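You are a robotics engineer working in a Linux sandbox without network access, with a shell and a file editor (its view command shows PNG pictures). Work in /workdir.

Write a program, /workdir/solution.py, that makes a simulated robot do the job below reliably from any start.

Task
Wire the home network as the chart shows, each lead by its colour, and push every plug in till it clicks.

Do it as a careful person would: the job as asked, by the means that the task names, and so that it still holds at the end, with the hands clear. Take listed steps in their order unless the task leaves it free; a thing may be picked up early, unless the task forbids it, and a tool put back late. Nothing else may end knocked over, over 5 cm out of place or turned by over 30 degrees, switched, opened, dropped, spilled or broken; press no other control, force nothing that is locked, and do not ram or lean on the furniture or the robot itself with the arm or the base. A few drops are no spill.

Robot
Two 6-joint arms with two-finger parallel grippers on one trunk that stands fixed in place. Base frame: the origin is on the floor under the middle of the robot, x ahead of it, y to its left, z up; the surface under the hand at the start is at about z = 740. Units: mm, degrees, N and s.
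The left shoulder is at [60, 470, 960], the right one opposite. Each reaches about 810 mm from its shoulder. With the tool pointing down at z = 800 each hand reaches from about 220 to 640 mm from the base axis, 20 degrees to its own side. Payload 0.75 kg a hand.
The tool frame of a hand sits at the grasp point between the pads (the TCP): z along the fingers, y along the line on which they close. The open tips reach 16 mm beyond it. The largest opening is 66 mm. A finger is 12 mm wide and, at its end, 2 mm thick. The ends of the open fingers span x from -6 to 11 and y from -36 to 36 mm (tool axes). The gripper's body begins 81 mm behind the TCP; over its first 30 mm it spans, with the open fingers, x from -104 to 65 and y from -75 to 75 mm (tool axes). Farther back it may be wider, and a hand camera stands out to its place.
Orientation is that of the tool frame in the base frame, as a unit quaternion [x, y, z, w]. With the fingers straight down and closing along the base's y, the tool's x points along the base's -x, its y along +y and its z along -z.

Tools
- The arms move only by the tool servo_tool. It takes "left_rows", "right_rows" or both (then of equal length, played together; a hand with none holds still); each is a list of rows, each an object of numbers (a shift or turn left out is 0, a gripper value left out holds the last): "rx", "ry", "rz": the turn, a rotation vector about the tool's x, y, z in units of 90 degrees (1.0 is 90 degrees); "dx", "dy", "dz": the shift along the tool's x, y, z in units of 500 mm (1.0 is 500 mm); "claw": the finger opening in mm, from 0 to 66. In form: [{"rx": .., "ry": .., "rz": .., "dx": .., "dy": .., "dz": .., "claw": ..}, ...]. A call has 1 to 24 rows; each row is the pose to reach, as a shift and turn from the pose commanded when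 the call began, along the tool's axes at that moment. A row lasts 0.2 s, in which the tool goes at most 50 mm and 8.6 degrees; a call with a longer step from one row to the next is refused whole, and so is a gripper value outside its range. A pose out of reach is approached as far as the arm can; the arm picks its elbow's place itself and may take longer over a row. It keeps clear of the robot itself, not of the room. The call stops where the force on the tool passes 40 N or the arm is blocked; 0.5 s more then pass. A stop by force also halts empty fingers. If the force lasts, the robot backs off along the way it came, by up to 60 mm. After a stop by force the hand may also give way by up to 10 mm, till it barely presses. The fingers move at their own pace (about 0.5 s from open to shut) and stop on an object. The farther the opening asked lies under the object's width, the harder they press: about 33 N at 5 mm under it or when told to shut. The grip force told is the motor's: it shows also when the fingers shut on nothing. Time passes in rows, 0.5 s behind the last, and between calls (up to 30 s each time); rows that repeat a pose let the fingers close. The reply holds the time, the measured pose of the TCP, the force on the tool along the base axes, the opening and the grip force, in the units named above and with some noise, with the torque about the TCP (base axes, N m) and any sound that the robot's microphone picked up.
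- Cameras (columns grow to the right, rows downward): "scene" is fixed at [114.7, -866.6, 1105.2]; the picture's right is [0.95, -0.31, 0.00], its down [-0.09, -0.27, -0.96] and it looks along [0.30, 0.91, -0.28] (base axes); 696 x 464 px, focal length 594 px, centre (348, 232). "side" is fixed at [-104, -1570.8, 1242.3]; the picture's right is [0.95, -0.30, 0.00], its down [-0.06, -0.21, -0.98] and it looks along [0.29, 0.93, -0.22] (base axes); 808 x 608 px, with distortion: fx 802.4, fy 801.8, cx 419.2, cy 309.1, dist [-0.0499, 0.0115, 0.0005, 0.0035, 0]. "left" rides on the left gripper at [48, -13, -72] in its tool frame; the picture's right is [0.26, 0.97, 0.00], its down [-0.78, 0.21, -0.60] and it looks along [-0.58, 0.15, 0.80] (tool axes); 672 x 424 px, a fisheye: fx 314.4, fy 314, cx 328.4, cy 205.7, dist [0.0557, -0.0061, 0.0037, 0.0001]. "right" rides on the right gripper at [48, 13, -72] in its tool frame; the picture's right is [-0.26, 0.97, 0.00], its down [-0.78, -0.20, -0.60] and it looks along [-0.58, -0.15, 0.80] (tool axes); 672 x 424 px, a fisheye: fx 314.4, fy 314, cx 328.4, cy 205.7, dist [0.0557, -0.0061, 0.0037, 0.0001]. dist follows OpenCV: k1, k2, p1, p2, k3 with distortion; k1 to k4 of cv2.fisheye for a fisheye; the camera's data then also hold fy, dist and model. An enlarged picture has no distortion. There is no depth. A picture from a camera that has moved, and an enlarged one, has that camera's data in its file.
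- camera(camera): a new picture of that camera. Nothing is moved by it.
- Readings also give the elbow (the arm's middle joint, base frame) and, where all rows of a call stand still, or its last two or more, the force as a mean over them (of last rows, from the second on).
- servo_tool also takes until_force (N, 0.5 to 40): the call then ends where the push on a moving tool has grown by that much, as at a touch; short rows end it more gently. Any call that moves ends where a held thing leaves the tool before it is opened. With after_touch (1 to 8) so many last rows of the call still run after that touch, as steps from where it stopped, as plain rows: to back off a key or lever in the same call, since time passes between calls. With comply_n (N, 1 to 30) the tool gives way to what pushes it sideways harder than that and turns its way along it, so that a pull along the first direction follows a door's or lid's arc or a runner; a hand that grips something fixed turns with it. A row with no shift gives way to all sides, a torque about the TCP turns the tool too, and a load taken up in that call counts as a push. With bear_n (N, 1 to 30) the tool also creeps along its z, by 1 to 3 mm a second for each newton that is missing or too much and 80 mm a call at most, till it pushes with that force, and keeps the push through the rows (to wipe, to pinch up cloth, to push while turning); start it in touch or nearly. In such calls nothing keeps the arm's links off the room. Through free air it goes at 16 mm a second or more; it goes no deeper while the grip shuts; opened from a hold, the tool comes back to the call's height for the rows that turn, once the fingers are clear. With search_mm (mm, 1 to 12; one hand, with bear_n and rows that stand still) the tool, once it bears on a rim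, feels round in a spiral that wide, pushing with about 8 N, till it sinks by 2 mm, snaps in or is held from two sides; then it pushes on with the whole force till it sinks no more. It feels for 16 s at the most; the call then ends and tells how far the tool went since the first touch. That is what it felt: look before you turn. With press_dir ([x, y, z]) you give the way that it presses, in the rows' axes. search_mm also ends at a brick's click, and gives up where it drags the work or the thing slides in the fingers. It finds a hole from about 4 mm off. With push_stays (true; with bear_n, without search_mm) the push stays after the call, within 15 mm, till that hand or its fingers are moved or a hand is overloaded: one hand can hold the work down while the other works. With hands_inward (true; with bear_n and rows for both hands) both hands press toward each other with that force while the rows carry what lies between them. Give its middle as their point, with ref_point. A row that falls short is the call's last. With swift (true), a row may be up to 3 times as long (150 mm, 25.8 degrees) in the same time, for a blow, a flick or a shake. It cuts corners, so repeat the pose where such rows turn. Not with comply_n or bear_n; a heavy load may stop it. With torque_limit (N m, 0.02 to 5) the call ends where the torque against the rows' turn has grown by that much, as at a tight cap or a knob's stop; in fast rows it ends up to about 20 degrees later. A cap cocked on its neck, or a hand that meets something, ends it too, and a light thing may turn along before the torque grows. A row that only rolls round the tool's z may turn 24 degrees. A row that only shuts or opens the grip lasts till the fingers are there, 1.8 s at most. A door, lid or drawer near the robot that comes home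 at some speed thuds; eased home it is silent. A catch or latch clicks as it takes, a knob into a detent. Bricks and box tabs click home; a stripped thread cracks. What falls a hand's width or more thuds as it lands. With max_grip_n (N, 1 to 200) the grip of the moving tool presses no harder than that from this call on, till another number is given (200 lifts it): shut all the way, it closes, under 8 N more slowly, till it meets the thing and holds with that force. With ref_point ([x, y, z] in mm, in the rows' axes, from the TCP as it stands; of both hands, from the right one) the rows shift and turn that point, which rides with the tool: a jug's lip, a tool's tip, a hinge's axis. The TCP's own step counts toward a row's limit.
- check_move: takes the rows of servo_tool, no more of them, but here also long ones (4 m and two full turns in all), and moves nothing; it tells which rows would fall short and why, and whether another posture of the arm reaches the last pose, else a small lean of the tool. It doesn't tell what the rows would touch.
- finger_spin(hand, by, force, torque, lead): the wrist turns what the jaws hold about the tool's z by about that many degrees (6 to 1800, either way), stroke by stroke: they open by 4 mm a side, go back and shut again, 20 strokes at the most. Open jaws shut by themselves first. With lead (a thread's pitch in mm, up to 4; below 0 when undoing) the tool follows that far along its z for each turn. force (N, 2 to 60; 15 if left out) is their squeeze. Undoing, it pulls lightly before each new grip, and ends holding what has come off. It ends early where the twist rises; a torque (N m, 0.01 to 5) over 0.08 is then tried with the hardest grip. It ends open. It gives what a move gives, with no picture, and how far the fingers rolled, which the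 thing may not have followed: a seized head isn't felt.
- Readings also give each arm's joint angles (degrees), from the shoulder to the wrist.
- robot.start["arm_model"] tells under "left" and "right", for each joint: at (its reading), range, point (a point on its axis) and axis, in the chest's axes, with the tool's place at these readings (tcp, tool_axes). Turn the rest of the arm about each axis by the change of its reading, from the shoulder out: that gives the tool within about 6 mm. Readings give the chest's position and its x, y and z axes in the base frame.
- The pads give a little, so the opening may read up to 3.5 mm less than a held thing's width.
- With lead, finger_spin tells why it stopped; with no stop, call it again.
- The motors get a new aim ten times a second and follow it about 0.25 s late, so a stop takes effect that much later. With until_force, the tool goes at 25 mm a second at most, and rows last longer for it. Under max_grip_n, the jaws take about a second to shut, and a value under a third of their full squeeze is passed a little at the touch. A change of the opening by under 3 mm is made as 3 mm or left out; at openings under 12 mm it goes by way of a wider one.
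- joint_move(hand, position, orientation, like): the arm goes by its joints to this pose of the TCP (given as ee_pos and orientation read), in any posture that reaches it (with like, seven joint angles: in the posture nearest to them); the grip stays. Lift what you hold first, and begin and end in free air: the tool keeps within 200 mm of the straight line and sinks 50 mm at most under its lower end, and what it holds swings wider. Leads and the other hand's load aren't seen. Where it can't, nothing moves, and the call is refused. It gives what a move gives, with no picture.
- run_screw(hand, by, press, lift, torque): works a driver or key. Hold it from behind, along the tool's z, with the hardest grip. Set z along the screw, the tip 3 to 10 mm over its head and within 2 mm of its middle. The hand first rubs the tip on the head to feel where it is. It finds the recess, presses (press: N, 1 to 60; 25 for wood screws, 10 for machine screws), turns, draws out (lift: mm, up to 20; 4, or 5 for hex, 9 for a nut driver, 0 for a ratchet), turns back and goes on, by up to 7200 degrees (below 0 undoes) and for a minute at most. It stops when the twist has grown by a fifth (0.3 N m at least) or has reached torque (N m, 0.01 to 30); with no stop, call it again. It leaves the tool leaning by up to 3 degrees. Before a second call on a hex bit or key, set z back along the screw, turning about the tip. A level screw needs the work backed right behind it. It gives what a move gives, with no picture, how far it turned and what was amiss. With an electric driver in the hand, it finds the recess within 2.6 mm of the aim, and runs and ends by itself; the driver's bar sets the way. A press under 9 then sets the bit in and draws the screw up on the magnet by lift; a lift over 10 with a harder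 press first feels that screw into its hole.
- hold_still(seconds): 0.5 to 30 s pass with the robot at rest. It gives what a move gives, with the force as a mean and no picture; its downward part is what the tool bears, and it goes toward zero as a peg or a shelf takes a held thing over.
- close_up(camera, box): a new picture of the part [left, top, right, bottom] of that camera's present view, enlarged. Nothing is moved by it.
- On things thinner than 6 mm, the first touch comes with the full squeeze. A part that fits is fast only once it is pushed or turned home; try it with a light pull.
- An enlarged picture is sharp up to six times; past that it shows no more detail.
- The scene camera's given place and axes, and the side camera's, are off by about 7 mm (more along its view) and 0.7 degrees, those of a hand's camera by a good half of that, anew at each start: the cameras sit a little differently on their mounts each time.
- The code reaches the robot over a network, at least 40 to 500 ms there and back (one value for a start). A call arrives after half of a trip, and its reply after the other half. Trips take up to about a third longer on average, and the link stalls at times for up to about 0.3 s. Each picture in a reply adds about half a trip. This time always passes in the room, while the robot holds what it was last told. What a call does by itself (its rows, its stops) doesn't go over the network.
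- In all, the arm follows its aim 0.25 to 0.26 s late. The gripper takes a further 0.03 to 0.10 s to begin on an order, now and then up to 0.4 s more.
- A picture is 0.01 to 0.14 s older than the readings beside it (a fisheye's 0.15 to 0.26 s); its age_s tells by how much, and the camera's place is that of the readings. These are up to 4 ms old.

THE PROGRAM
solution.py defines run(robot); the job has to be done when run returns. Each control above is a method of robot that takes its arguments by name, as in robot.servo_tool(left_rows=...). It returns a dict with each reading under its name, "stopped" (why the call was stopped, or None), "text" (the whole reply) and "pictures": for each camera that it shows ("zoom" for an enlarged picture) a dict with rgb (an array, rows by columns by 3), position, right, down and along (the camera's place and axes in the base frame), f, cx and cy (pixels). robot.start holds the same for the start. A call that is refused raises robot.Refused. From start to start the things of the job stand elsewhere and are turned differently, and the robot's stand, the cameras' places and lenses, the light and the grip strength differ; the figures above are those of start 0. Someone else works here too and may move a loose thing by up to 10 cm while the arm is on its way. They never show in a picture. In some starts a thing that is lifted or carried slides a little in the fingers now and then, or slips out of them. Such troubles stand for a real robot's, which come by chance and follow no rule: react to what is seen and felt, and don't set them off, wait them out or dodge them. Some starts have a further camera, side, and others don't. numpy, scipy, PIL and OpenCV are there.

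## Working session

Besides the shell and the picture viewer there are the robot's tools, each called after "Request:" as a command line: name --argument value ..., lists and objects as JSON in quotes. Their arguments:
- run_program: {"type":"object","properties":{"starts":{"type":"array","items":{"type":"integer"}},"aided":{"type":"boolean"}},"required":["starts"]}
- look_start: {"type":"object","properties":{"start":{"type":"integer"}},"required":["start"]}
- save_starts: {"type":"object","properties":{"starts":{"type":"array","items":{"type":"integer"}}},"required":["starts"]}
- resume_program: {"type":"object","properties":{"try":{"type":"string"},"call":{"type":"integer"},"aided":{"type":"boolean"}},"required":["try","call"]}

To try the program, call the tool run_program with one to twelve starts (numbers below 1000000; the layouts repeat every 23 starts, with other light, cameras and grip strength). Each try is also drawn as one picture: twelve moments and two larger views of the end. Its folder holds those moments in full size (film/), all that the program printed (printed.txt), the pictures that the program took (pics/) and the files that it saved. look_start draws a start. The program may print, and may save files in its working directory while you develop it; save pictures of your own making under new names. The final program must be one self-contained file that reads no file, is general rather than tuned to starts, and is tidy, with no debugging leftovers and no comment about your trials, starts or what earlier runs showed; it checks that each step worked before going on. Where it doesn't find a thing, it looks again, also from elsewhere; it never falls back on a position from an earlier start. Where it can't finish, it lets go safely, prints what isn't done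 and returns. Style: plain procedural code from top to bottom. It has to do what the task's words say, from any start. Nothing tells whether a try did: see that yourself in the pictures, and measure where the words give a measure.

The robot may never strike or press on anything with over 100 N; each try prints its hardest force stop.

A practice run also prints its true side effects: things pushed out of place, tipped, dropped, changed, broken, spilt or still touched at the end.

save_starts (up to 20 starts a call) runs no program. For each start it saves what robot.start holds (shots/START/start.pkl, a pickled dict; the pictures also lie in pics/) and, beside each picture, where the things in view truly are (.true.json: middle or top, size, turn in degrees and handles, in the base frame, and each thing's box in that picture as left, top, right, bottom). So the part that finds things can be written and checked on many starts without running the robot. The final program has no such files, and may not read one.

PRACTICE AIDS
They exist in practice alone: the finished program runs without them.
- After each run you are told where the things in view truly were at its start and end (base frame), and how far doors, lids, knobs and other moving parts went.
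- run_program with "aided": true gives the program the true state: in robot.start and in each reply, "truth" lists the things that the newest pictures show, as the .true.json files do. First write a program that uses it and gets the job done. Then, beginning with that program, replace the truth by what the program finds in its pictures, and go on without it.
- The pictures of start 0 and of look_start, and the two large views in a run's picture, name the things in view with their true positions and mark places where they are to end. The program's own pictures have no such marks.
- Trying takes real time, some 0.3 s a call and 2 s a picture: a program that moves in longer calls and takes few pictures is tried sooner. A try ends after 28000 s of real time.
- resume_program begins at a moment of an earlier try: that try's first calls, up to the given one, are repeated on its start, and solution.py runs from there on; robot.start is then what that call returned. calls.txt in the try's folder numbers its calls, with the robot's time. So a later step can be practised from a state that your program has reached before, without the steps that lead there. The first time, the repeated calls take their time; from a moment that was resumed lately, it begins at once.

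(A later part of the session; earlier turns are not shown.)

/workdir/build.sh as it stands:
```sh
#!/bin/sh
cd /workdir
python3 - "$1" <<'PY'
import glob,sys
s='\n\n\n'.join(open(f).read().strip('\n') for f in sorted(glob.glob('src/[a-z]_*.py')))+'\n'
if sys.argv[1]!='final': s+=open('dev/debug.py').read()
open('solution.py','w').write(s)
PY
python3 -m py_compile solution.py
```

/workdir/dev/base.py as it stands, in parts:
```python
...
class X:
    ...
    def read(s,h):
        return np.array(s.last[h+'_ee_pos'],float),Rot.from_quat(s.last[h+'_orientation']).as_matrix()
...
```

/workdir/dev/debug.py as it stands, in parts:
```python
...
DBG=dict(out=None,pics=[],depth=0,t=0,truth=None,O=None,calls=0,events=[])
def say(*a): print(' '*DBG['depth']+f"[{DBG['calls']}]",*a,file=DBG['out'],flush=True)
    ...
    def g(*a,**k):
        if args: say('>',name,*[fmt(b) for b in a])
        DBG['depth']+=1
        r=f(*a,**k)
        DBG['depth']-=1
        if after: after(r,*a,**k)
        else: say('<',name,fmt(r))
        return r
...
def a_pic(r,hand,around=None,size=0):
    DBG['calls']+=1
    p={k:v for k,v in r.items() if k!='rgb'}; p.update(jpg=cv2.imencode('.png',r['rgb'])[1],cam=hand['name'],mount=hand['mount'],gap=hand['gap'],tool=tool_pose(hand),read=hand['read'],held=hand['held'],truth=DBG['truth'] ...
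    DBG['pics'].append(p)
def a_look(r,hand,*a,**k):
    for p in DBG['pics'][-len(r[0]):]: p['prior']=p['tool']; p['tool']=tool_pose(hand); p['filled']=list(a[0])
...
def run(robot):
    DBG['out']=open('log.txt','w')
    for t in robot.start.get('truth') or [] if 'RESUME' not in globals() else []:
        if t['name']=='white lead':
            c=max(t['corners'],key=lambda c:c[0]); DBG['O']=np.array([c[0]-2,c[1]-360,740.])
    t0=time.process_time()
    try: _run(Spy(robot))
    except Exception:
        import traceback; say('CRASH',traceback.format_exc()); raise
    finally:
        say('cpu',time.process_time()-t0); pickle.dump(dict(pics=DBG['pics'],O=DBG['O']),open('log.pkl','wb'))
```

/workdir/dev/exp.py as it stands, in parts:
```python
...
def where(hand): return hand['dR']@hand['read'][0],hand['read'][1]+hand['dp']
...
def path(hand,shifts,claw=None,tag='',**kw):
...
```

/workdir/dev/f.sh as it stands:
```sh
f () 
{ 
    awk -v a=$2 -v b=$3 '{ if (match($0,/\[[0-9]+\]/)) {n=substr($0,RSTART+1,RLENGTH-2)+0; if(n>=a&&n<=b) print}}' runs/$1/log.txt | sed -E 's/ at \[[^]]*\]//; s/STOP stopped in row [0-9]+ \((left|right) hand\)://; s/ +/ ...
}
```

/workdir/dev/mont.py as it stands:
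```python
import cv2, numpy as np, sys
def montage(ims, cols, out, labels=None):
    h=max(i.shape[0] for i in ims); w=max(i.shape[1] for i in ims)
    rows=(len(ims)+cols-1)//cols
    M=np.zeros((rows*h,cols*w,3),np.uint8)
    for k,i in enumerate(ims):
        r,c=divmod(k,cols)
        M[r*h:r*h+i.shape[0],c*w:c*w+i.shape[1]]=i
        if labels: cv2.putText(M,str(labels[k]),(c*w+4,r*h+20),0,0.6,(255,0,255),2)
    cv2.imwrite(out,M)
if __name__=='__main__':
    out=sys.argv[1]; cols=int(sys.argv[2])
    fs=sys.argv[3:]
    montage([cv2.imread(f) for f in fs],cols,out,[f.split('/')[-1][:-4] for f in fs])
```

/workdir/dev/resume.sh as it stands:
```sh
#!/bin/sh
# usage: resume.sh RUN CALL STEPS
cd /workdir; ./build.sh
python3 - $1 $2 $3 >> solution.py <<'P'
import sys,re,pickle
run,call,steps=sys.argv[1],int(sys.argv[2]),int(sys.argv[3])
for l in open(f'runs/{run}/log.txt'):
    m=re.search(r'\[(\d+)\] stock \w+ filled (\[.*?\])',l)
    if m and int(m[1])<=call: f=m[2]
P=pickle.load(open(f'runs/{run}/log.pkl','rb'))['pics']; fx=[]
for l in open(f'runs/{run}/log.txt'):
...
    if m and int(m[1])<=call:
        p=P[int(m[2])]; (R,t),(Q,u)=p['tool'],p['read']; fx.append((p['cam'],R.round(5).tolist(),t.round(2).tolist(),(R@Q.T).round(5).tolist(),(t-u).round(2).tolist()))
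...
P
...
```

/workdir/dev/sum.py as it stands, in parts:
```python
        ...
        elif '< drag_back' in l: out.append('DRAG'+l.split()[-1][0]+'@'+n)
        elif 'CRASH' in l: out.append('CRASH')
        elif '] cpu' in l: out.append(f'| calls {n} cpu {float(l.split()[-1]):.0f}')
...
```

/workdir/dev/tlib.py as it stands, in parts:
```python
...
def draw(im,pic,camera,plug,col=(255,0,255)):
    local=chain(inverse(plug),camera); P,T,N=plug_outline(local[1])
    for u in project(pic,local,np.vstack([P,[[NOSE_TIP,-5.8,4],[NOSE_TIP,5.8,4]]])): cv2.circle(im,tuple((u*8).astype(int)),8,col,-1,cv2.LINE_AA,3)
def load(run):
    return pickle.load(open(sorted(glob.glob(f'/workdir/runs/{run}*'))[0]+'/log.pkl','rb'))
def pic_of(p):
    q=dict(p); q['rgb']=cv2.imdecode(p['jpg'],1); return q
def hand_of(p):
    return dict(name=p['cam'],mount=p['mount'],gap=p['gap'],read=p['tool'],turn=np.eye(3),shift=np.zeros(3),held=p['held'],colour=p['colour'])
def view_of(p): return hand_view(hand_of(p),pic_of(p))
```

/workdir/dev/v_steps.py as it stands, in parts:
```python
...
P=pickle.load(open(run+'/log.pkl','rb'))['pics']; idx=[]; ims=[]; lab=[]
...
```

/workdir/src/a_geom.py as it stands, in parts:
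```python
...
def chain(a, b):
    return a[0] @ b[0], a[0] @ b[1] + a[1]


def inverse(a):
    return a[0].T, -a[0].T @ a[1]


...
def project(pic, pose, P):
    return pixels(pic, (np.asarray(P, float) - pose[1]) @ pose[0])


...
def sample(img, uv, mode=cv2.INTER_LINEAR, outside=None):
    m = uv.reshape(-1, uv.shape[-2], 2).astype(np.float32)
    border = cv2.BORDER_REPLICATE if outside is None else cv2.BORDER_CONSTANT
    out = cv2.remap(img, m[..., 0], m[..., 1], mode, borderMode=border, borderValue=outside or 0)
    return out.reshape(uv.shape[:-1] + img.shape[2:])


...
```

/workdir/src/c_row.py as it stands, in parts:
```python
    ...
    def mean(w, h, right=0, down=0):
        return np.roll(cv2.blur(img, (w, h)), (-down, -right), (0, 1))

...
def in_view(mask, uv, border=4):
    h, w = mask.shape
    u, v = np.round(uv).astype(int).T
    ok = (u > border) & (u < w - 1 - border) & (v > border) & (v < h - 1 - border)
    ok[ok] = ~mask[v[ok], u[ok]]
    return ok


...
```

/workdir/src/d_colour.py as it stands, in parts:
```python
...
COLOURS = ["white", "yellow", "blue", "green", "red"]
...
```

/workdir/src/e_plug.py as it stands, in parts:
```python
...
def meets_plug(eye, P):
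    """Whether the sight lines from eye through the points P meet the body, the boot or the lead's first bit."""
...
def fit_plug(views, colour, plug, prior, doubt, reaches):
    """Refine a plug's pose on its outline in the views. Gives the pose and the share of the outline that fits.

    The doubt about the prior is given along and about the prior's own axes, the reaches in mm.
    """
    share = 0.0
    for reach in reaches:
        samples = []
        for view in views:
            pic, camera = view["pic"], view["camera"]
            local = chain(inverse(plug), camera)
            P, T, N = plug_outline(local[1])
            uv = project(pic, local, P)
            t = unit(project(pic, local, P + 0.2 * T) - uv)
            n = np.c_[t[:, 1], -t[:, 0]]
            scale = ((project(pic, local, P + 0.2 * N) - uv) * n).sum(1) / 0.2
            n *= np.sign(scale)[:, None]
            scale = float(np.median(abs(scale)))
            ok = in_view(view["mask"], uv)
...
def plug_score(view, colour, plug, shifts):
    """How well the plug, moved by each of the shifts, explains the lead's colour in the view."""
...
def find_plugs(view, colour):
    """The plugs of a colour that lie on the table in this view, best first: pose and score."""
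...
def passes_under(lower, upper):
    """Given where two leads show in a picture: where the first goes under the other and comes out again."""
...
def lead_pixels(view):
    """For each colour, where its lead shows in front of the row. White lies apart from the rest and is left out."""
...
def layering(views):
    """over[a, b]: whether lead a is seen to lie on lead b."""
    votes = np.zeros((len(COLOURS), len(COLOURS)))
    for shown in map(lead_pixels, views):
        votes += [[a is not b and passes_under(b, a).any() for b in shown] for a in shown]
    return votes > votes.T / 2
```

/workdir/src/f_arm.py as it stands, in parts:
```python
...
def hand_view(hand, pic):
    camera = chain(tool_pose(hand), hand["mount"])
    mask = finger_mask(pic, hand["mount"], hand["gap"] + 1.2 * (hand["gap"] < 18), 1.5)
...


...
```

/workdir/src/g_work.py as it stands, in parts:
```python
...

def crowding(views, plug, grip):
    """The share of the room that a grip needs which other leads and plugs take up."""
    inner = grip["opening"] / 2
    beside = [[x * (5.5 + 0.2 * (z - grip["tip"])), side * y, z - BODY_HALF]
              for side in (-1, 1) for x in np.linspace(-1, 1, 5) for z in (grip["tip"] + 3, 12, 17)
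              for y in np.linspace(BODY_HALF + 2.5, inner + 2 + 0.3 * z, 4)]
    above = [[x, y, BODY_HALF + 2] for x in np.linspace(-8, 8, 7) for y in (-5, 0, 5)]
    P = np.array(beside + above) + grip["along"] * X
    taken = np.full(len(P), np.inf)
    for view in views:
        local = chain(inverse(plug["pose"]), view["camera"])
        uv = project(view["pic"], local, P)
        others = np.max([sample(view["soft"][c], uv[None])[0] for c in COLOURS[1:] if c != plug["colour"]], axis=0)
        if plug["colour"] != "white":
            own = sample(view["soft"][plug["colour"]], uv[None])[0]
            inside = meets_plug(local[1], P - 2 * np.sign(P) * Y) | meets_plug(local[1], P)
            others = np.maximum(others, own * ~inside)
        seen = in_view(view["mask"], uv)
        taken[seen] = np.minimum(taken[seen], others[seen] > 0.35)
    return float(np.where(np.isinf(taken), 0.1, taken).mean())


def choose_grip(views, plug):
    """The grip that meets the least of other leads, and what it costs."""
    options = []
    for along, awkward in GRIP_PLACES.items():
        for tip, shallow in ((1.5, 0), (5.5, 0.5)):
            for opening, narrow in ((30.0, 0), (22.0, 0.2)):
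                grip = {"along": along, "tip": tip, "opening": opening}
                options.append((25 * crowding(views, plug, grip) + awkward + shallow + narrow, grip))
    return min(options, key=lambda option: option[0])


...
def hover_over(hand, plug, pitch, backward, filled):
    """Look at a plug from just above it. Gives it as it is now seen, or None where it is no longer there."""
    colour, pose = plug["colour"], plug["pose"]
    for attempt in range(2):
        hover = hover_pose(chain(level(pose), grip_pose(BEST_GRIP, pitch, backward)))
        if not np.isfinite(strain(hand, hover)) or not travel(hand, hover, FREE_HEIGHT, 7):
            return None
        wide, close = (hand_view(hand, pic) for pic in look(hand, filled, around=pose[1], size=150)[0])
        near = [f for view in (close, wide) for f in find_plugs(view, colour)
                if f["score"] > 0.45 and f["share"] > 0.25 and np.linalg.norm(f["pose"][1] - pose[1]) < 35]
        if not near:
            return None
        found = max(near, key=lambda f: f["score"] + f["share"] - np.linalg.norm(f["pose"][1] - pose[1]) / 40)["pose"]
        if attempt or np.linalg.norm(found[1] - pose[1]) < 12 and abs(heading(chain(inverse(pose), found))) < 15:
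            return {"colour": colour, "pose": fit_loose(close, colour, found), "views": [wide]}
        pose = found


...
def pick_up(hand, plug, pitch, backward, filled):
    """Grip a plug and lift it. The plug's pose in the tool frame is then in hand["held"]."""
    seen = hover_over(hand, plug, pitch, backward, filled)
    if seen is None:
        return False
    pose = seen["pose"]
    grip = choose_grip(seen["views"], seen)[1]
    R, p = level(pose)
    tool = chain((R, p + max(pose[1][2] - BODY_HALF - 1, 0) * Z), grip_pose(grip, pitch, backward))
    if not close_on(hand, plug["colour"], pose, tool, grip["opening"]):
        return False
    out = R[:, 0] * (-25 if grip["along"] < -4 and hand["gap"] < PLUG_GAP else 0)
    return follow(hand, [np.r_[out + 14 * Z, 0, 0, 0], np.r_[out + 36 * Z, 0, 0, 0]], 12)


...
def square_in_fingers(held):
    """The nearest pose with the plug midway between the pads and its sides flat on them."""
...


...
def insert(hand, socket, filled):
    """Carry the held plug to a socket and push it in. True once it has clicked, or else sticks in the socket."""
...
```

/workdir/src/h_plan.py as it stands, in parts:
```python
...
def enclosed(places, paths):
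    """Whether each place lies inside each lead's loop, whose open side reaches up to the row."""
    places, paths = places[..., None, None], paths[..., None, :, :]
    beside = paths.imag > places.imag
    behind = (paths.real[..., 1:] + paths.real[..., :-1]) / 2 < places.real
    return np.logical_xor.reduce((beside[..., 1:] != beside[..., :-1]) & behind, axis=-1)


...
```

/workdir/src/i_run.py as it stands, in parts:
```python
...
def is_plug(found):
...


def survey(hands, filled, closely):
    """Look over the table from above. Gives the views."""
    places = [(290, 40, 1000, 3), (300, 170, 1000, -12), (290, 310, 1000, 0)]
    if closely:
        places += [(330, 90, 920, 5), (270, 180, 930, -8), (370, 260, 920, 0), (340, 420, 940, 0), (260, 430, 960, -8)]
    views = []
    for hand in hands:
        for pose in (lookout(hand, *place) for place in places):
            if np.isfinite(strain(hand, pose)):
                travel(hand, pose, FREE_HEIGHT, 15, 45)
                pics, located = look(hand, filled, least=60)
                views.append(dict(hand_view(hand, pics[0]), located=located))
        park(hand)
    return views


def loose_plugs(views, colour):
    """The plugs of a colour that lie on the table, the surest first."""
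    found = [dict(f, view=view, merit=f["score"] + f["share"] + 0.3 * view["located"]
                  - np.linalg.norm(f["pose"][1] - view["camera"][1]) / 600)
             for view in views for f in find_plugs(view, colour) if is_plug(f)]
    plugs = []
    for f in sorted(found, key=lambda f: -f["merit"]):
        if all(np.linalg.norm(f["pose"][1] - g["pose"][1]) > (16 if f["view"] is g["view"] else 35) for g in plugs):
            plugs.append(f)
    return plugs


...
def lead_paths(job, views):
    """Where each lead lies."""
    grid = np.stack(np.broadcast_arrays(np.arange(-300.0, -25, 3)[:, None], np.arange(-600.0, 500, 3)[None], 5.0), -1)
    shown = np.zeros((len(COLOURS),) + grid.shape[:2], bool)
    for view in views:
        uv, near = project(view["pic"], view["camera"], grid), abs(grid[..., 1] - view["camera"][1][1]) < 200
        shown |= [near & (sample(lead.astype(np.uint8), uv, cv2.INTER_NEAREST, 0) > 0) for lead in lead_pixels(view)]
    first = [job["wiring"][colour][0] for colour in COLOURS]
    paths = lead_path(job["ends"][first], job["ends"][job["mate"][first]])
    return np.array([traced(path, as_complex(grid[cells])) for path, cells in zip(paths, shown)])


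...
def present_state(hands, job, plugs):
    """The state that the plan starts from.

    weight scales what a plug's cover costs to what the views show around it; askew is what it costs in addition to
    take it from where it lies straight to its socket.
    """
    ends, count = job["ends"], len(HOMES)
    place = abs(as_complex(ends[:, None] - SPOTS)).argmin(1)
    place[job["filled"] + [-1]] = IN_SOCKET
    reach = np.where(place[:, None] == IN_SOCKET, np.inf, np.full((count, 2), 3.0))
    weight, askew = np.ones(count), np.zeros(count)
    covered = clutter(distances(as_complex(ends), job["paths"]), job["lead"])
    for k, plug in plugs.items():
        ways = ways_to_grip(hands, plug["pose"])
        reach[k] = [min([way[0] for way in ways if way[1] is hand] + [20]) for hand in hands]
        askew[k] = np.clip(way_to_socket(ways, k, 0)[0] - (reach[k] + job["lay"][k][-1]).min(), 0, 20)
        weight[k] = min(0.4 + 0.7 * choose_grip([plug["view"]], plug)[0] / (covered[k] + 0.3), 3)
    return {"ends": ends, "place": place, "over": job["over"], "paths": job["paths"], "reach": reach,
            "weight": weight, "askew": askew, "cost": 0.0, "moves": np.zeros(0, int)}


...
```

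```bash
cd /workdir && python3 - <<'EOF'
def sub(f,a,b,n=1):
    s=open(f).read(); assert s.count(a)==n,(f,a,s.count(a)); open(f,'w').write(s.replace(a,b))
A,B,C,D,E,F,G,H,I=['src/'+n+'.py' for n in 'a_geom b_finger c_row d_colour e_plug f_arm g_work h_plan i_run'.split()]
sub(H,'''    places, paths = places[..., None, None], paths[..., None, :, :]
    beside = paths.imag > places.imag
    behind = (paths.real[..., 1:] + paths.real[..., :-1]) / 2 < places.real
    return np.logical_xor.reduce((beside[..., 1:] != beside[..., :-1]) & behind, axis=-1)
''','''    x, y, points = places.real[..., None], places.imag[..., None], np.moveaxis(paths, -1, 0)[..., None, :]
    inside = False
    for a, b in zip(points, points[1:]):
        inside ^= ((a.imag > y) != (b.imag > y)) & ((a.real + b.real) / 2 < x)
    return inside
''')
sub(I,'''def survey(hands, filled, closely):
    """Look over the table from above. Gives the views."""
''','''def findings(view, located):
    """What a view shows: where the leads lie, and the loose plugs, each with how sure it is and what a grip costs."""
    plugs = [f for colour in COLOURS for f in find_plugs(view, colour) if is_plug(f)]
    for f in plugs:
        distance = np.linalg.norm(f["pose"][1] - view["camera"][1])
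        f.update(camera=view["camera"], merit=f["score"] + f["share"] + 0.3 * located - distance / 600,
                 grip_cost=choose_grip(view, f)[0])
    return {"pic": view["pic"], "camera": view["camera"], "plugs": plugs, "leads": lead_pixels(view)}


def survey(hands, filled, closely):
    """Look over the table from above. Gives the findings of each view."""
''')
sub(I,'''                views.append(dict(hand_view(hand, pics[0]), located=located))
''','''                views.append(findings(hand_view(hand, pics[0]), located))
''')
sub(I,'''    found = [dict(f, view=view, merit=f["score"] + f["share"] + 0.3 * view["located"]
                  - np.linalg.norm(f["pose"][1] - view["camera"][1]) / 600)
             for view in views for f in find_plugs(view, colour) if is_plug(f)]
''','''    found = [f for view in views for f in view["plugs"] if f["colour"] == colour]
''')
sub(I,'''(16 if f["view"] is g["view"] else 35)''','''(16 if f["camera"] is g["camera"] else 35)''')
sub(I,'''for lead in lead_pixels(view)]''','''for lead in view["leads"]]''')
sub(I,'''choose_grip([plug["view"]], plug)[0] /''','''plug["grip_cost"] /''')
sub(E,'''    for shown in map(lead_pixels, views):
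        votes += [[a is not b and passes_under(b, a).any() for b in shown] for a in shown]
''','''    for view in views:
        votes += [[a is not b and passes_under(b, a).any() for b in view["leads"]] for a in view["leads"]]
''')
sub(G,'''def crowding(views, plug, grip):''','''def crowding(view, plug, grip):''')
sub(G,'''    taken = np.full(len(P), np.inf)
    for view in views:
        local = chain(inverse(plug["pose"]), view["camera"])
        uv = project(view["pic"], local, P)
        others = np.max([sample(view["soft"][c], uv[None])[0] for c in COLOURS[1:] if c != plug["colour"]], axis=0)
        if plug["colour"] != "white":
            own = sample(view["soft"][plug["colour"]], uv[None])[0]
            inside = meets_plug(local[1], P - 2 * np.sign(P) * Y) | meets_plug(local[1], P)
            others = np.maximum(others, own * ~inside)
        seen = in_view(view["mask"], uv)
        taken[seen] = np.minimum(taken[seen], others[seen] > 0.35)
    return float(np.where(np.isinf(taken), 0.1, taken).mean())
''','''    local = chain(inverse(plug["pose"]), view["camera"])
    uv = project(view["pic"], local, P)
    others = np.max([sample(view["soft"][c], uv[None])[0] for c in COLOURS[1:] if c != plug["colour"]], axis=0)
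    if plug["colour"] != "white":
        own = sample(view["soft"][plug["colour"]], uv[None])[0]
        inside = meets_plug(local[1], P - 2 * np.sign(P) * Y) | meets_plug(local[1], P)
        others = np.maximum(others, own * ~inside)
    return float(np.where(in_view(view["mask"], uv), others > 0.35, 0.1).mean())
''')
sub(G,'def choose_grip(views, plug):','def choose_grip(view, plug):')
sub(G,'crowding(views, plug, grip) +','crowding(view, plug, grip) +')
sub(G,'"views": [wide]}','"view": wide}')
sub(G,'choose_grip(seen["views"], seen)','choose_grip(seen["view"], seen)')
D='dev/debug.py'
sub(D,'''    DBG['pics'].append(p)
''','''    DBG['pics'].append(p); flush(3)
def flush(keep):
    for i,p in enumerate(DBG['pics'][:len(DBG['pics'])-keep]):
        if p is not None: pickle.dump(p,DBG['pk']); DBG['pics'][i]=None
''')
sub(D,'''    DBG['out']=open('log.txt','w')
''','''    DBG['out']=open('log.txt','w'); DBG['pk']=open('pics.pkl','wb')
''')
sub(D,'''say('cpu',time.process_time()-t0); pickle.dump(dict(pics=DBG['pics'],O=DBG['O']),open('log.pkl','wb'))''',
'''import resource; say('rss',resource.getrusage(resource.RUSAGE_SELF).ru_maxrss//1024); say('cpu',time.process_time()-t0); flush(0); DBG['pk'].close(); pickle.dump(dict(O=DBG['O']),open('log.pkl','wb'))''')
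sub('dev/tlib.py','''    return pickle.load(open(sorted(glob.glob(f'/workdir/runs/{run}*'))[0]+'/log.pkl','rb'))
''','''    d=sorted(glob.glob(f'/workdir/runs/{run}*'))[0]; L=pickle.load(open(d+'/log.pkl','rb'))
    if 'pics' not in L:
        L['pics']=[]; f=open(d+'/pics.pkl','rb')
        while f.peek(1): L['pics'].append(pickle.load(f))
    return L
''')
sub('dev/sum.py',"        elif 'CRASH' in l","        elif '] rss' in l: out.append('rss'+l.split()[-1])\n        elif 'CRASH' in l")
EOF
./build.sh final; python3 dev/lint.py; python3 dev/t_mem.py 5 8
cat > dev/t_mem2.py <<'EOF'
import sys,os,resource,tracemalloc; sys.path.insert(0,'/workdir/dev')
from tlib import *
L=load('028_start101'); P=[p for p in L['pics'][:14]]; del L
t=time.process_time()
views=[findings(view_of(p),True) for p in P[3:9]]; print(time.process_time()-t)
for c in COLOURS: print([(f['colour'],f['pose'][1].round(1),round(f['grip_cost'],2)) for f in loose_plugs(views,c)])
print(layering(views).astype(int))
EOF
python3 dev/t_mem2.py; grep -A11 -m1 "stock" runs/028_start101/log.txt; grep -n "load\|log.pkl" dev/v_steps.py dev/t_trace.py dev/resume.sh
```

```text
unused ['run']
twice []
long [] lines 1801
after import 80.58203125
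hands: now 0 peak 2 rss 90 t 1.1
job: now 6 peak 8 rss 95 t 9.6
plan: now 6 peak 122 rss 221 t 17.7
5 gA(-110,60) gB(-135,120) wB! yB! yA(-85,140) rB! bB(-85,-120) bA! bB! rA! gA(-60,-140) gB! yA! gA!
job: now 6 peak 14 rss 221 t 26.2
plan: now 6 peak 123 rss 229 t 38.4
8 rA(-85,-260) rB(-110,-160) rA! yA(-85,-60) gA(-85,-120) gB(-85,120) gB(-85,80) wB! rB(-85,-260) gA(-110,-160) gB(-135,-100) yB! yA! gB! bB(-85,-60) gA! rB! bA! bB!
7.914789793000001
[('white', array([-88.7, 258.2,   7.7]), 0.0)]
[('yellow', array([-78.7,  -1.1,   7.6]), 0.0), ('yellow', array([-67.9, 107.5,   7.5]), 0.0)]
[('blue', array([-191.2, -280.3,    7.7]), 0.0), ('blue', array([-141.9, -182.9,    7.6]), 0.0)]
[('green', array([-118.6,  -50.1,    7.5]), 0.0), ('green', array([-92.9,  57.2,   7.4]), 0.0)]
[('red', array([-103.8, -231.8,    7.5]), 0.0), ('red', array([ -88.2, -123.7,    7.5]), 0.0)]
[[0 0 0 0 0]
 [0 0 0 1 0]
 [0 0 0 0 1]
 [0 0 0 0 0]
 [0 0 0 0 0]]
[25] stock False filled [] missing []
[25]   plug wB white@[-88.7 258.2   7.7] h7 1.13 1.0 
[25]   plug yB yellow@[-67.9 107.5   7.5] h-3 1.09 0.89 
[25]   plug yA yellow@[-78.7  -1.1   7.6] h-6 1.1 0.92 
[25]   plug bB blue@[-141.9 -182.9    7.6] h-24 1.18 0.98 
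[25]   plug bA blue@[-191.2 -280.3    7.7] h-22 1.18 1.0 
[25]   plug gB green@[-92.9  57.2   7.4] h-13 1.13 1.0 
[25]   plug gA green@[-118.6  -50.1    7.5] h-13 1.14 1.0 
[25]   plug rB red@[ -88.2 -123.7    7.5] h-3 1.09 0.98 
[25]   plug rA red@[-103.8 -231.8    7.5] h-9 1.07 1.0 
[25] plan wB! bB(-85,-80) yB! bA! rA! yA(-85,120) gA(-110,-220) bB(-110,0) gB! gA! rB! yA! bB! | over y/g,b/r
 [25] > scout left 0 25 []
dev/v_steps.py:5:P=pickle.load(open(run+'/log.pkl','rb'))['pics']; idx=[]; ims=[]; lab=[]
dev/t_trace.py:11:    run,calls=arg.split(':'); calls=[int(c) for c in calls.split(',')]; L=load(run); P=L['pics']; idx=[]
dev/resume.sh:10:P=pickle.load(open(f'runs/{run}/log.pkl','rb'))['pics']; fx=[]
dev/resume.sh:15:print(f"RESUME=dict(fixes={fx[-60:]},O={pickle.load(open(f'runs/{run}/log.pkl','rb'))['O'].tolist()},filled={f},steps={steps})")
```

```bash
cd /workdir && source dev/f.sh; f 028_start93 776 826 175
```

```text
 [776] . r d [ 0.3 0.2 -20. ] F [-2. -5.3 1.6] gap 29.8 
 [777] . r d [ 0. 0. -2.2] F [-1.5 -5. 2.6] gap 29.7 
 [778] . r d [ 0. 0. -1.3] F [-3.8 -6.1 2.9] gap 29.6 
 [778] > unload right
 [778] < unload None
 [779] . r d [0. 0. 0.] F [-0.2 0.1 0.5] gap 13.8 
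 [779] < close_on True
 [780] . r d [ 0.3 0.8 36. ] nose [-86.2 123.5 22. ] [-0.7 0.9 17.9] F [ 2.3 6.3 -2.4] gap 13.8 
 [780] < pick_up True
 [781] held True <[-108.8 115.6 19.2] [-3.8 19.7 17.4]> 
 [781] < carries_cord False
 [781] > insert right 4 [0,1,5,8,2,6,3]
 [782] . r d [-0. 0.2 44.4] nose [-87.1 119.4 54.8] [-4. 19.7 17.3] F [ 1.5 3.7 -1.3] gap 13.8 
 [783] . r d [ -6.2 -139.9 -11.8] nose [-48.7 -24.6 55.7] [0.4 0.4 0.2] F [ 0.6 3.9 -2.6] gap 13.8 
 [785] look pic 207 right True (121, 0.92) [-520.6 17.4 -734.5] [-3. -1.7 1.8]
 [785] held True <[-72.8 -21.9 59.3] [ 0.7 -0.3 -0.3]> 
 [785] < fit_to_insert True
 [786] . r d [ 36.1 -3. -25.9] nose [-13.7 -23. 47.1] [ 1. -0.9 -0.5] F [-1.7 -2.3 1.4] gap 13.8 
 [787] . r d [ 0.7 -2.3 -13.5] nose [-12.6 -24.2 33.4] [-0.2 -0.2 0.1] F [-1.8 -2.3 2.2] gap 13.8 
 [789] look pic 209 right True (63, 0.84) [-520.6 17.8 -735.1] [-3.1 -1.6 1.7]
 [789] held True <[-36.6 -24. 32.6] [-0.2 0.1 0. ]> 
 [789] < fit_to_insert True
 [789] > enter right 4 0
 [790] . r d [ 5.9 -1.4 0.6] nose [ -7.9 -25.1 32.6] [-0.2 0.2 0. ] F [-1.5 -1.5 1. ] gap 13.8 
 [791] . r d [ 4.4 -0.7 0.6] nose [ -4. -26.9 33. ] [-0.2 0.2 0. ] F [-2.1 -2.4 0.2] gap 13.8 
 [792] . r d [1.4 0.6 0.4] nose [ -2.3 -25.6 33.1] [-0.2 0.2 0.1] F [-1.8 -2.5 1.6] gap 13.8 
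 [793] . r d [ 7.3 -0. 0. ] nose [ 5. -25.1 32.8] [-0.3 0.2 -0. ] F [-1.6 -2.5 1.9] gap 13.8 
 [793] < enter True
 [793] > push_home right
 [794] . r d [ 17. -12.7 2.1] nose [ 4.8 -20.8 29.7] [-0.2 0.5 2. ] F [-5.2 1.2 1.9] gap 13.8 
 [794] > unload right
 [794] < unload None
 [794] < push_home False
 [794] > unload right
 [794] < unload None
 [795] . r d [-26.8 0.9 0.2] nose [ -4.6 -40.6 18.4] [-1. 1. 0.1] F [ 2.3 3.9 -3.4] gap 13.8 
 [796] . r d [-9. 14.9 14.3] nose [-12.7 -24.4 48.5] [ 0.8 -0.6 0.2] F [-1.7 -2.6 0.4] gap 13.8 
 [797] . r d [ -0.1 -0.2 -15.2] nose [-13.3 -22.8 35.3] [ 1. -0.6 0.1] F [-1.4 -2.6 1.9] gap 13.8 
 [798] . r d [ 0.5 -2. -2. ] nose [-12.9 -24.6 33.2] [ 1. -0.6 0.1] F [-1.6 -2. 1.3] gap 13.8 
 [800] look pic 211 right True (62, 0.84) [-520.5 17.9 -734.9] [-3. -1.7 1.9]
 [800] held True <[-37. -24.4 33.2] [ 0.9 -0.8 0.2]> 
 [800] < fit_to_insert True
 [800] > enter right 4 1
 [801] . r d [ 6.3 -2. 0.5] nose [ -6.9 -25.7 33.7] [ 1. -0.8 0.4] F [-2. -3.5 1.7] gap 13.8 
 [802] . r d [ 3.5 -1. 0.4] nose [ -2.6 -27.1 34.9] [ 1. -0.8 0.4] F [-2.2 -2.9 0.4] gap 13.8 
 [803] . r d [7.6 0. 0. ] nose [ 4.3 -27.1 33.4] [ 1. -0.8 0.4] F [-1.9 -3.4 0.2] gap 13.8 
 [803] < enter True
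 [803] > push_home right
 [804] . r d [ 16.4 -14.8 -1.2] nose [ 5.3 -26.3 27.4] [ 0.9 -0.3 2.2] F [-5.3 2.1 0. ] gap 13.8 
 [804] > unload right
 [804] < unload None
 [804] < push_home False
 [804] > unload right
 [804] < unload None
 [805] . r d [-27.3 0.9 0.2] nose [ -7.4 -44.6 16.7] [-0.1 0.1 0.3] F [ 1.9 2.9 -2.7] gap 13.8 
 [806] . r d [-5.8 19.5 16.4] nose [-12.1 -24.4 49.7] [ 0.8 -1. -0.3] F [-1.9 -1.8 1.6] gap 13.8 
 [807] . r d [ -0.9 -0.7 -16.1] nose [-13. -23.1 33.6] [ 0.2 -0. 0. ] F [-1.4 -3.1 1.3] gap 13.8 
 [809] look pic 213 right True (63, 0.9) [-520.5 17.8 -735. ] [-3.1 -1.7 1.7]
 [809] held True <[-36.8 -23.3 33.4] [ 0.2 0.1 -0.1]> 
 [809] < fit_to_insert True
 [809] > enter right 4 2
 [810] . r d [ 6.1 -2.6 0.8] nose [ -7.3 -26. 33.2] [0.1 0.1 0.1] F [-1.9 -2.6 1.2] gap 13.8 
 [811] . r d [ 3.8 -0.8 0.8] nose [ -3. -27.2 34.5] [0.2 0.1 0.1] F [-2.3 -2.1 1.7] gap 13.8 
 [812] . r d [ 8. -0. 0.] nose [ 4. -26.8 33.5] [0.3 0.1 0. ] F [-2.1 -2.5 1.6] gap 13.8 
 [812] < enter True
 [812] > push_home right
 [813] . r d [ 15.8 -12.3 1.3] nose [ 5.2 -23.4 30.5] [0.3 0.6 1.8] F [-6. -0.3 1.7] gap 13.8 
 [813] > unload right
 [813] < unload None
 [813] < push_home False
 [813] > unload right
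 [813] < unload None
 [814] . r d [-27.2 0.8 0.2] nose [ -7. -41.9 19.7] [-0.7 1. 0.1] F [ 2.8 4. -2.3] gap 13.8 
 [815] . r d [-6.6 16.4 13. ] nose [-12.7 -24.3 48.2] [ 0.9 -0.6 0. ] F [-2.3 -1.6 1.3] gap 13.8 
 [816] . r d [ -0.1 -0.5 -14.8] nose [-13. -24. 33.8] [ 1. -0.8 -0.2] F [-1.6 -2. 2.1] gap 13.8 
 [818] look pic 215 right True (66, 0.96) [-520.6 17.7 -734.7] [-3. -1.7 1.8]
 [818] held True <[-37.2 -23.9 33.7] [ 1. -0.9 -0.1]> 
 [818] < fit_to_insert True
 [818] > enter right 4 3
 [819] . r d [ 6.5 -1.5 -0.3] nose [ -6.9 -24.5 34.7] [ 0.9 -1. 0.1] F [-2.1 -3. 1.2] gap 13.8 
 [820] . r d [ 3.5 -1.2 -0.6] nose [ -3.8 -25.3 32.5] [ 0.9 -1. 0.2] F [-1.7 -3.7 1.7] gap 13.8 
 [821] . r d [ 1.2 -0.6 0.7] nose [ -2.5 -26. 33.6] [ 0.8 -1. 0.1] F [-1.7 -3.2 0.7] gap 13.8 
 [822] . r d [ 7.5 0. -0. ] nose [ 4.6 -26.1 33.8] [ 0.9 -1. 0.1] F [-1.9 -2.5 1.3] gap 13.8 
 [822] < enter True
 [822] > push_home right
 [823] . r d [ 16.1 -12.7 1. ] nose [ 5.2 -21.9 31.2] [ 1.1 -0.6 1.9] F [-5.4 1.5 2. ] gap 13.8 
 [823] > unload right
 [823] < unload None
 [823] < push_home False
 [823] > unload right
 [823] < unload None
 [824] . r d [-27.2 0.9 0.2] nose [ -6.8 -41.7 18.3] [-0.1 -0.1 0.1] F [ 1.6 3. -3.6] gap 13.8 
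 [824] < insert False
 [824] > put_down right <[-82. -40. 7.5] [0. 0. 0.]> 31.66
 [825] . r d [-51.3 1.7 14.6] nose [-57.2 -37.4 37.4] [-0.1 -0.5 0.5] F [ 1.3 3. -3.1] gap 13.8 
 [826] . r d [ -0.8 -1.9 -28.6] nose [-57. -38.6 22. ] [ 0.8 -0.3 -0.6] F [-1.4 -1.7 1.1] gap 13.8 
```

```bash
cd /workdir && sed -i "s#^P=pickle.load(open(run+'/log.pkl','rb'))\['pics'\]#P=load(sys.argv[1])['pics']#" dev/v_steps.py && cat dev/v_steps.py dev/v_held.py dev/resume.sh; awk '/\[77[0-9]\]|\[78[0-9]\]/' runs/028_start93/log.txt | grep "fit pic" | cut -c1-140 | head -40
```

```text
"""Top-down mosaics of the survey at each step."""
import sys,re; sys.path.insert(0,'/workdir/dev')
from tlib import *
run=glob.glob(f'/workdir/runs/{sys.argv[1]}')[0]; a,b=int(sys.argv[2]),int(sys.argv[3]); cols=int(sys.argv[4]) if len(sys.argv)>4 else 3
P=load(sys.argv[1])['pics']; idx=[]; ims=[]; lab=[]
G=np.stack(np.broadcast_arrays(np.arange(20,-340,-1.4)[:,None],np.arange(400,-480,-1.4)[None],5.),-1)
for l in open(run+'/log.txt'):
    m=re.search(r'look pic (\d+) \w+ (\w+)',l)
    if m and P[int(m[1])]['tool'][1][2]>170: idx.append((int(m[1]),m[2]=='True'))
    m=re.search(r'\[(\d+)\] plan (\S+).*\| over(.*)',l)
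    if m:
        if a<=int(m[1])<=b:
            im=np.zeros(G.shape[:2]+(3,),np.uint8); best=np.full(G.shape[:2],1e9)
            for i,ok in idx[-6:]:
                p=P[i]; pic=pic_of(p); cam=chain(p['tool'],p['mount']); uv=project(pic,cam,G)
                seen=sample((~finger_mask(pic,p['mount'],p['gap'])).astype(np.uint8),uv,cv2.INTER_NEAREST,0)>0
                d=np.where(seen,abs(G[...,1]-cam[1][1])+(0 if ok else 120),1e9); k=d<best; im[k]=sample(pic['rgb'],uv)[k][:,::-1]; best=np.minimum(best,d)
            ims.append(im); lab.append(f'{m[1]} {m[2]} {m[3]}')
        idx=[]
montage(ims,cols,'/workdir/viz/a.png',lab)
import sys; sys.path.insert(0,'/workdir/dev')
from tlib import *
ims=[];lab=[]
for a in sys.argv[1:]:
    run,idx=a.split(':'); P=pickle.load(open(f'/workdir/runs/{run}/log.pkl','rb'))['pics']
    for n in idx.split(','):
        p=[p for p in P if p['tag']==n][0]; h=hand_of(p); pic=pic_of(p); before=h['held']
        view=dict(hand_view(h,pic),camera=h['mount']); pr=square_in_fingers(before)
        s0=fit_plug([view],h['colour'],pr,pr,np.array([1.5,0.3,1.5,1,4,1]),(2,1,.6,.6))
        ok=measure_held(h,pic); d=chain(inverse(before),h['held']); print(run,n,'first',round(s0[1],2),angles(chain(inverse(before),s0[0])[0]),'final',ok,d[1],angles(d[0]))
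        im=pic['rgb'][:,:,::-1].copy(); im=np.clip(im*1.5,0,255).astype(np.uint8); im[view['mask']]//=2
        draw(im,pic,h['mount'],before,(0,255,255)); draw(im,pic,h['mount'],h['held'])
        ims.append(cv2.resize(im,(450,450),interpolation=cv2.INTER_AREA)); lab.append(f'{run} {n}')
montage(ims,4,'/workdir/viz/a.png',lab)
#!/bin/sh
# usage: resume.sh RUN CALL STEPS
cd /workdir; ./build.sh
python3 - $1 $2 $3 >> solution.py <<'P'
import sys,re,pickle
run,call,steps=sys.argv[1],int(sys.argv[2]),int(sys.argv[3])
for l in open(f'runs/{run}/log.txt'):
    m=re.search(r'\[(\d+)\] stock \w+ filled (\[.*?\])',l)
    if m and int(m[1])<=call: f=m[2]
P=pickle.load(open(f'runs/{run}/log.pkl','rb'))['pics']; fx=[]
for l in open(f'runs/{run}/log.txt'):
    m=re.search(r'\[(\d+)\] look pic (\d+) \w+ True',l)
    if m and int(m[1])<=call:
        p=P[int(m[2])]; (R,t),(Q,u)=p['tool'],p['read']; fx.append((p['cam'],R.round(5).tolist(),t.round(2).tolist(),(R@Q.T).round(5).tolist(),(t-u).round(2).tolist()))
print(f"RESUME=dict(fixes={fx[-60:]},O={pickle.load(open(f'runs/{run}/log.pkl','rb'))['O'].tolist()},filled={f},steps={steps})")
P
tail -1 solution.py | tail -c 80
   [771] fit pic 204 green <[-108.   117.8    7.1] [-1.1  0.7 17.7]> 0.88 
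   [771] fit pic 204 green <[-108.6  117.9    7.5] [ 0.2  1.  18.6]> 0.9 
   [771] fit pic 204 green <[-107.7  117.8    6.9] [-1.5  0.9 17.6]> 0.92 
   [775] fit pic 205 green <[-106.6  118.2    7.6] [-0.7  0.3 18.1]> 0.83 
   [781] fit pic 206 green <[ 3.4 -0.2 13.6] [  -0.4 -140.    -0.2]> 0.33 
   [781] fit pic 206 green <[ 5.3 -0.2  8.4] [   0.2 -177.4   -0.2]> 0.27 
   [781] fit pic 206 green <[ 4.4 -0.2  9.7] [  -0.1 -178.1   -0.1]> 0.25 
   [781] fit pic 206 green <[-0.4  0.  15.8] [   0.3 -177.4   -0.1]> 0.24 
   [781] fit pic 206 green <[ 5.1 -0.2 10.6] [  -0.2 -160.4   -0.2]> 0.21 
   [781] fit pic 206 green <[ 3.6 -0.3  8.2] [  -0.4 -156.6   -0. ]> 0.51 
   [781] fit pic 206 green <[ 0.6 -0.2 13.6] [  -0.3 -167.9   -0.1]> 0.27 
   [781] fit pic 206 green <[ 4.4 -0.2  9.3] [  -0.3 -145.9   -0.2]> 0.44 
   [781] fit pic 206 green <[ 4.2 -0.3  9.5] [  -0.2 -145.8   -0.2]> 0.42 
   [781] fit pic 206 green <[ 1.9 -0.2 15.5] [  -0.6 -145.2   -0.1]> 0.22 
   [781] fit pic 206 green <[ 5.2 -0.1 11. ] [  -0.3 -134.7   -0. ]> 0.51 
   [781] fit pic 206 green <[ 4.5 -0.3 10.2] [  -0.1 -141.3   -0.1]> 0.45 
   [781] fit pic 206 green <[ 5.  -0.2 11.6] [  -0.5 -134.8   -0. ]> 0.51 
   [781] fit pic 206 green <[ 5.8 -0.4 16.5] [   0.2 -120.7   -0.2]> 0.81 
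   [781] fit pic 206 green <[ 5.3 -0.2 11.3] [  -0.3 -133.6   -0. ]> 0.48 
   [781] fit pic 206 green <[ 0.3 -0.1 16.9] [  -0.2 -123.2    0.1]> 0.2 
   [781] fit pic 206 green <[ 5.7 -0.4 16.5] [   0.2 -120.7   -0.2]> 0.81 
   [781] fit pic 206 green <[ 3.2 -0.  13.7] [   0.2 -114.4   -0.1]> 0.23 
   [781] fit pic 206 green <[ 1.1 -0.1 16.6] [   0.2 -114.6   -0. ]> 0.2 
   [785] fit pic 208 green <[ 5.9 -0.4 16.1] [   0.4 -120.8   -0.1]> 0.8 
   [789] fit pic 210 green <[ 5.9 -0.5 16.2] [   0.5 -120.7   -0. ]> 0.91 
```

```bash
cd /workdir && sed -i "s#P=pickle.load(open(f'/workdir/runs/{run}/log.pkl','rb'))\['pics'\]#P=load(run)['pics']#" dev/v_held.py && python3 dev/v_held.py 028_start93:781,785,789,800,809,818 028_start101:50,54 2>&1 | tail; grep -n "held" runs/028_start101/log.txt | head -4
```

```text
028_start93 789 first 0.91 [0.09 0.18 0.01] final True [ 0.08 -0.05 -0.1 ] [0.09 0.16 0.01]
028_start93 800 first 0.9 [-0.16 -0.16  0.01] final True [-0.15  0.04  0.09] [-0.17 -0.14 -0.01]
028_start93 809 first 0.91 [ 0.14  0.13 -0.01] final True [ 0.14 -0.03 -0.1 ] [ 0.14  0.12 -0.01]
028_start93 818 first 0.91 [-0.11 -0.07  0.06] final True [-0.09  0.04  0.03] [-0.11 -0.07  0.05]
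028_start101 50 first 0.84 [ 0.01 -4.08 -0.57] final True [-0.22 -0.23  0.28] [-0.06 -0.76 -0.27]
Traceback (most recent call last):
  File "/workdir/dev/v_held.py", line 7, in <module>
    p=[p for p in P if p['tag']==n][0]; h=hand_of(p); pic=pic_of(p); before=h['held']
      ~~~~~~~~~~~~~~~~~~~~~~~~~~~~~^^^
IndexError: list index out of range
68:  [46] held True <[-92.9 260.   33.4] [0.3 1.3 7.9]> 
76:  [51] held True <[-64.  239.   63.7] [-0.2 -0.8 -0.5]> 
84:  [57] held True <[-33.2 241.2  31.5] [-0.3 -0.  -0.1]> 
156:  [99] held True <[-144.6 -184.    30.7] [ -0.8   0.8 -23.6]> 
```

```bash
cd /workdir && python3 dev/v_held.py 028_start93:781,785,789,818 028_start101:46,57,99 2>&1 | tail; source dev/f.sh;  f 028_start93 760 781 175
```

```text
028_start93 781 first 0.34 [-0.23 -0.74  0.26] final True [ 0.09 -0.45 -3.24] [-0.07 18.98 -0.23]
028_start93 785 first 0.8 [ 0.13 -0.1  -0.13] final True [-0.37  0.    0.07] [ 0.13 -0.09 -0.13]
028_start93 789 first 0.91 [0.09 0.18 0.01] final True [ 0.08 -0.05 -0.1 ] [0.09 0.16 0.01]
028_start93 818 first 0.91 [-0.11 -0.07  0.06] final True [-0.09  0.04  0.03] [-0.11 -0.07  0.05]
028_start101 46 first 0.93 [-0.25  0.24  0.66] final True [-1.25  0.06 -0.95] [-0.21  0.48  0.72]
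028_start101 57 first 0.65 [ 0.01 -0.34 -0.19] final True [-0.13  0.02  0.06] [ 0.01 -0.24 -0.18]
028_start101 99 first 0.96 [-0.02 -0.18 -0.14] final True [ 0.26 -0.04 -0.23] [-0.04 -0.07 -0.16]
 [760] . r d [211.4 271.7 10.6] F [-2.3 -3. 1.2] gap 65.8 
 [761] . r d [ -4.6 -0.2 -14.6] F [0.3 0.2 0.9] gap 65.8 
 [762] . r d [ -3.7 -2.3 -53.7] F [ 0.9 -0.1 0.6] gap 65.8 
 [764] look pic 201 right True (183, 0.91) [-520.7 14.5 -737.6] [-3.2 -1.1 2.2]
 [764] < scout None
 [764] > pick_up right green@[-109.3 118.5 7.5] h18 40 False [0,1,5,8,2,6,3]
 [765] . r d [ 0.8 1.3 48.5] F [ 0.9 1.9 -2.2] gap 65.8 
 [766] . r d [ 3.3 4.6 21.5] F [ 1. 0.5 -1.9] gap 65.8 
 [767] . r d [-101.5 107.8 6.1] F [-2.1 -4.2 0.6] gap 65.8 
 [768] . r d [ -6. -2.4 -28.4] F [ 0.3 -0.4 1.6] gap 65.8 
 [769] . r d [ -4. -4.2 -48.5] F [-1.7 -3.7 1. ] gap 65.8 
 [771] look pic 203 right True (84, 0.89) [-521.7 14.2 -737.8] [-2.9 -1.5 2. ]
 [771] < hover_over green@[-107.7 117.8 6.9] h18
 [771] grip [0.00,[-3.0, 1.5, 30.0]]
 [772] . r d [0. 0. 0.] F [-1.3 -1.9 1.4] gap 29.8 
 [773] . r d [ 25.1 5.4 -29.9] F [-2.2 -4.8 1.7] gap 29.8 
 [774] . r d [ 1.8 -1.8 0.3] F [-2.1 -5.2 1.4] gap 29.8 
 [776] . r d [ 0.3 0.2 -20. ] F [-2. -5.3 1.6] gap 29.8 
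 [777] . r d [ 0. 0. -2.2] F [-1.5 -5. 2.6] gap 29.7 
 [778] . r d [ 0. 0. -1.3] F [-3.8 -6.1 2.9] gap 29.6 
 [778] > unload right
 [778] < unload None
 [779] . r d [0. 0. 0.] F [-0.2 0.1 0.5] gap 13.8 
 [779] < close_on True
 [780] . r d [ 0.3 0.8 36. ] nose [-86.2 123.5 22. ] [-0.7 0.9 17.9] F [ 2.3 6.3 -2.4] gap 13.8 
 [780] < pick_up True
 [781] held True <[-108.8 115.6 19.2] [-3.8 19.7 17.4]> 
 [781] < carries_cord False
 [781] > insert right 4 [0,1,5,8,2,6,3]
```

View /workdir/viz/a.png

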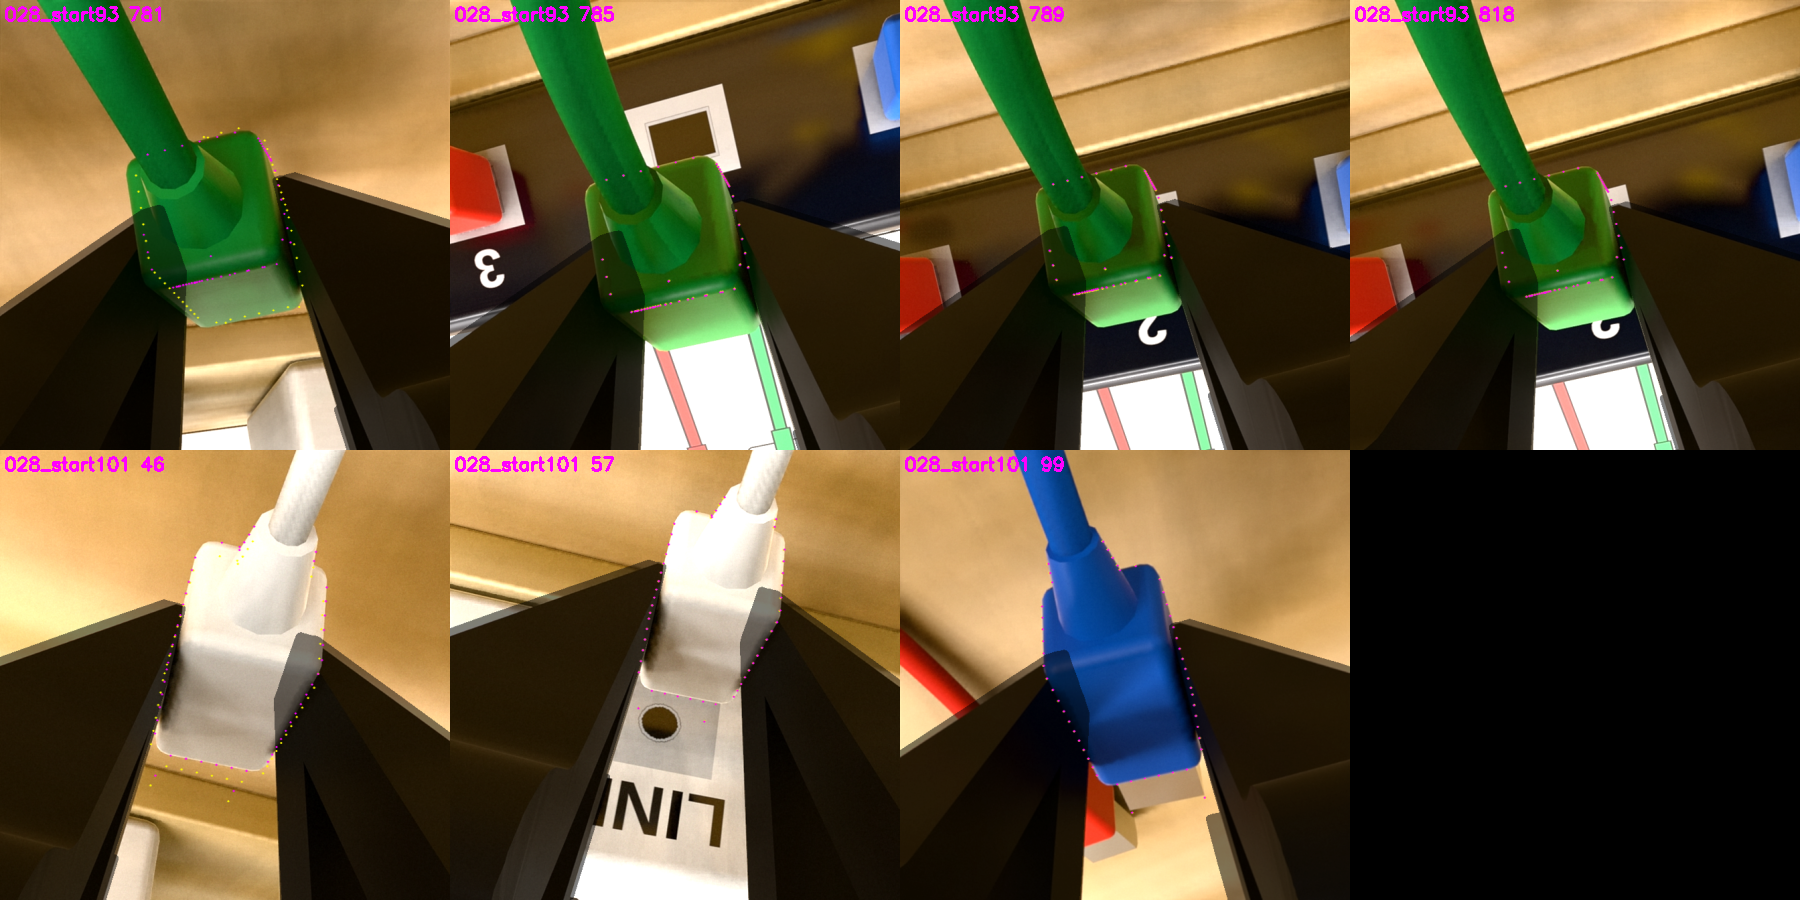

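```bash
cd /workdir && cat > dev/v_hue.py <<'EOF'
import sys; sys.path.insert(0,'/workdir/dev')
from tlib import *
ims=[];lab=[]
for a in sys.argv[1:]:
    run,idx=a.split(':'); P=load(run)['pics']
    for n in idx.split(','):
        p=[p for p in P if p['tag']==n][0]; h=hand_of(p); pic=pic_of(p); c=h['colour']
        view=dict(hand_view(h,pic),camera=h['mount']); pr=square_in_fingers(h['held'])
        s0=fit_plug([view],c,pr,pr,np.array([1.5,0.3,1.0,1,3,1]),(2,1,.6,.6))
        print(n,s0[1],plug_score(view,c,s0[0],np.zeros((1,3))))
        for im in (pic['rgb'][:,:,::-1].copy(),np.clip(view['hue'][c]*120+50,0,255),view['presence'][c]*255):
            im=im.astype(np.uint8); im=cv2.cvtColor(im,cv2.COLOR_GRAY2BGR) if im.ndim==2 else im
            draw(im,pic,h['mount'],s0[0]); ims.append(cv2.resize(im,(500,500),interpolation=cv2.INTER_AREA)); lab.append(n)
montage(ims,3,'/workdir/viz/a.png',lab)
EOF
python3 dev/v_hue.py 028_start93:781
```

```text
781 0.33276681904376265 [0.55]
```

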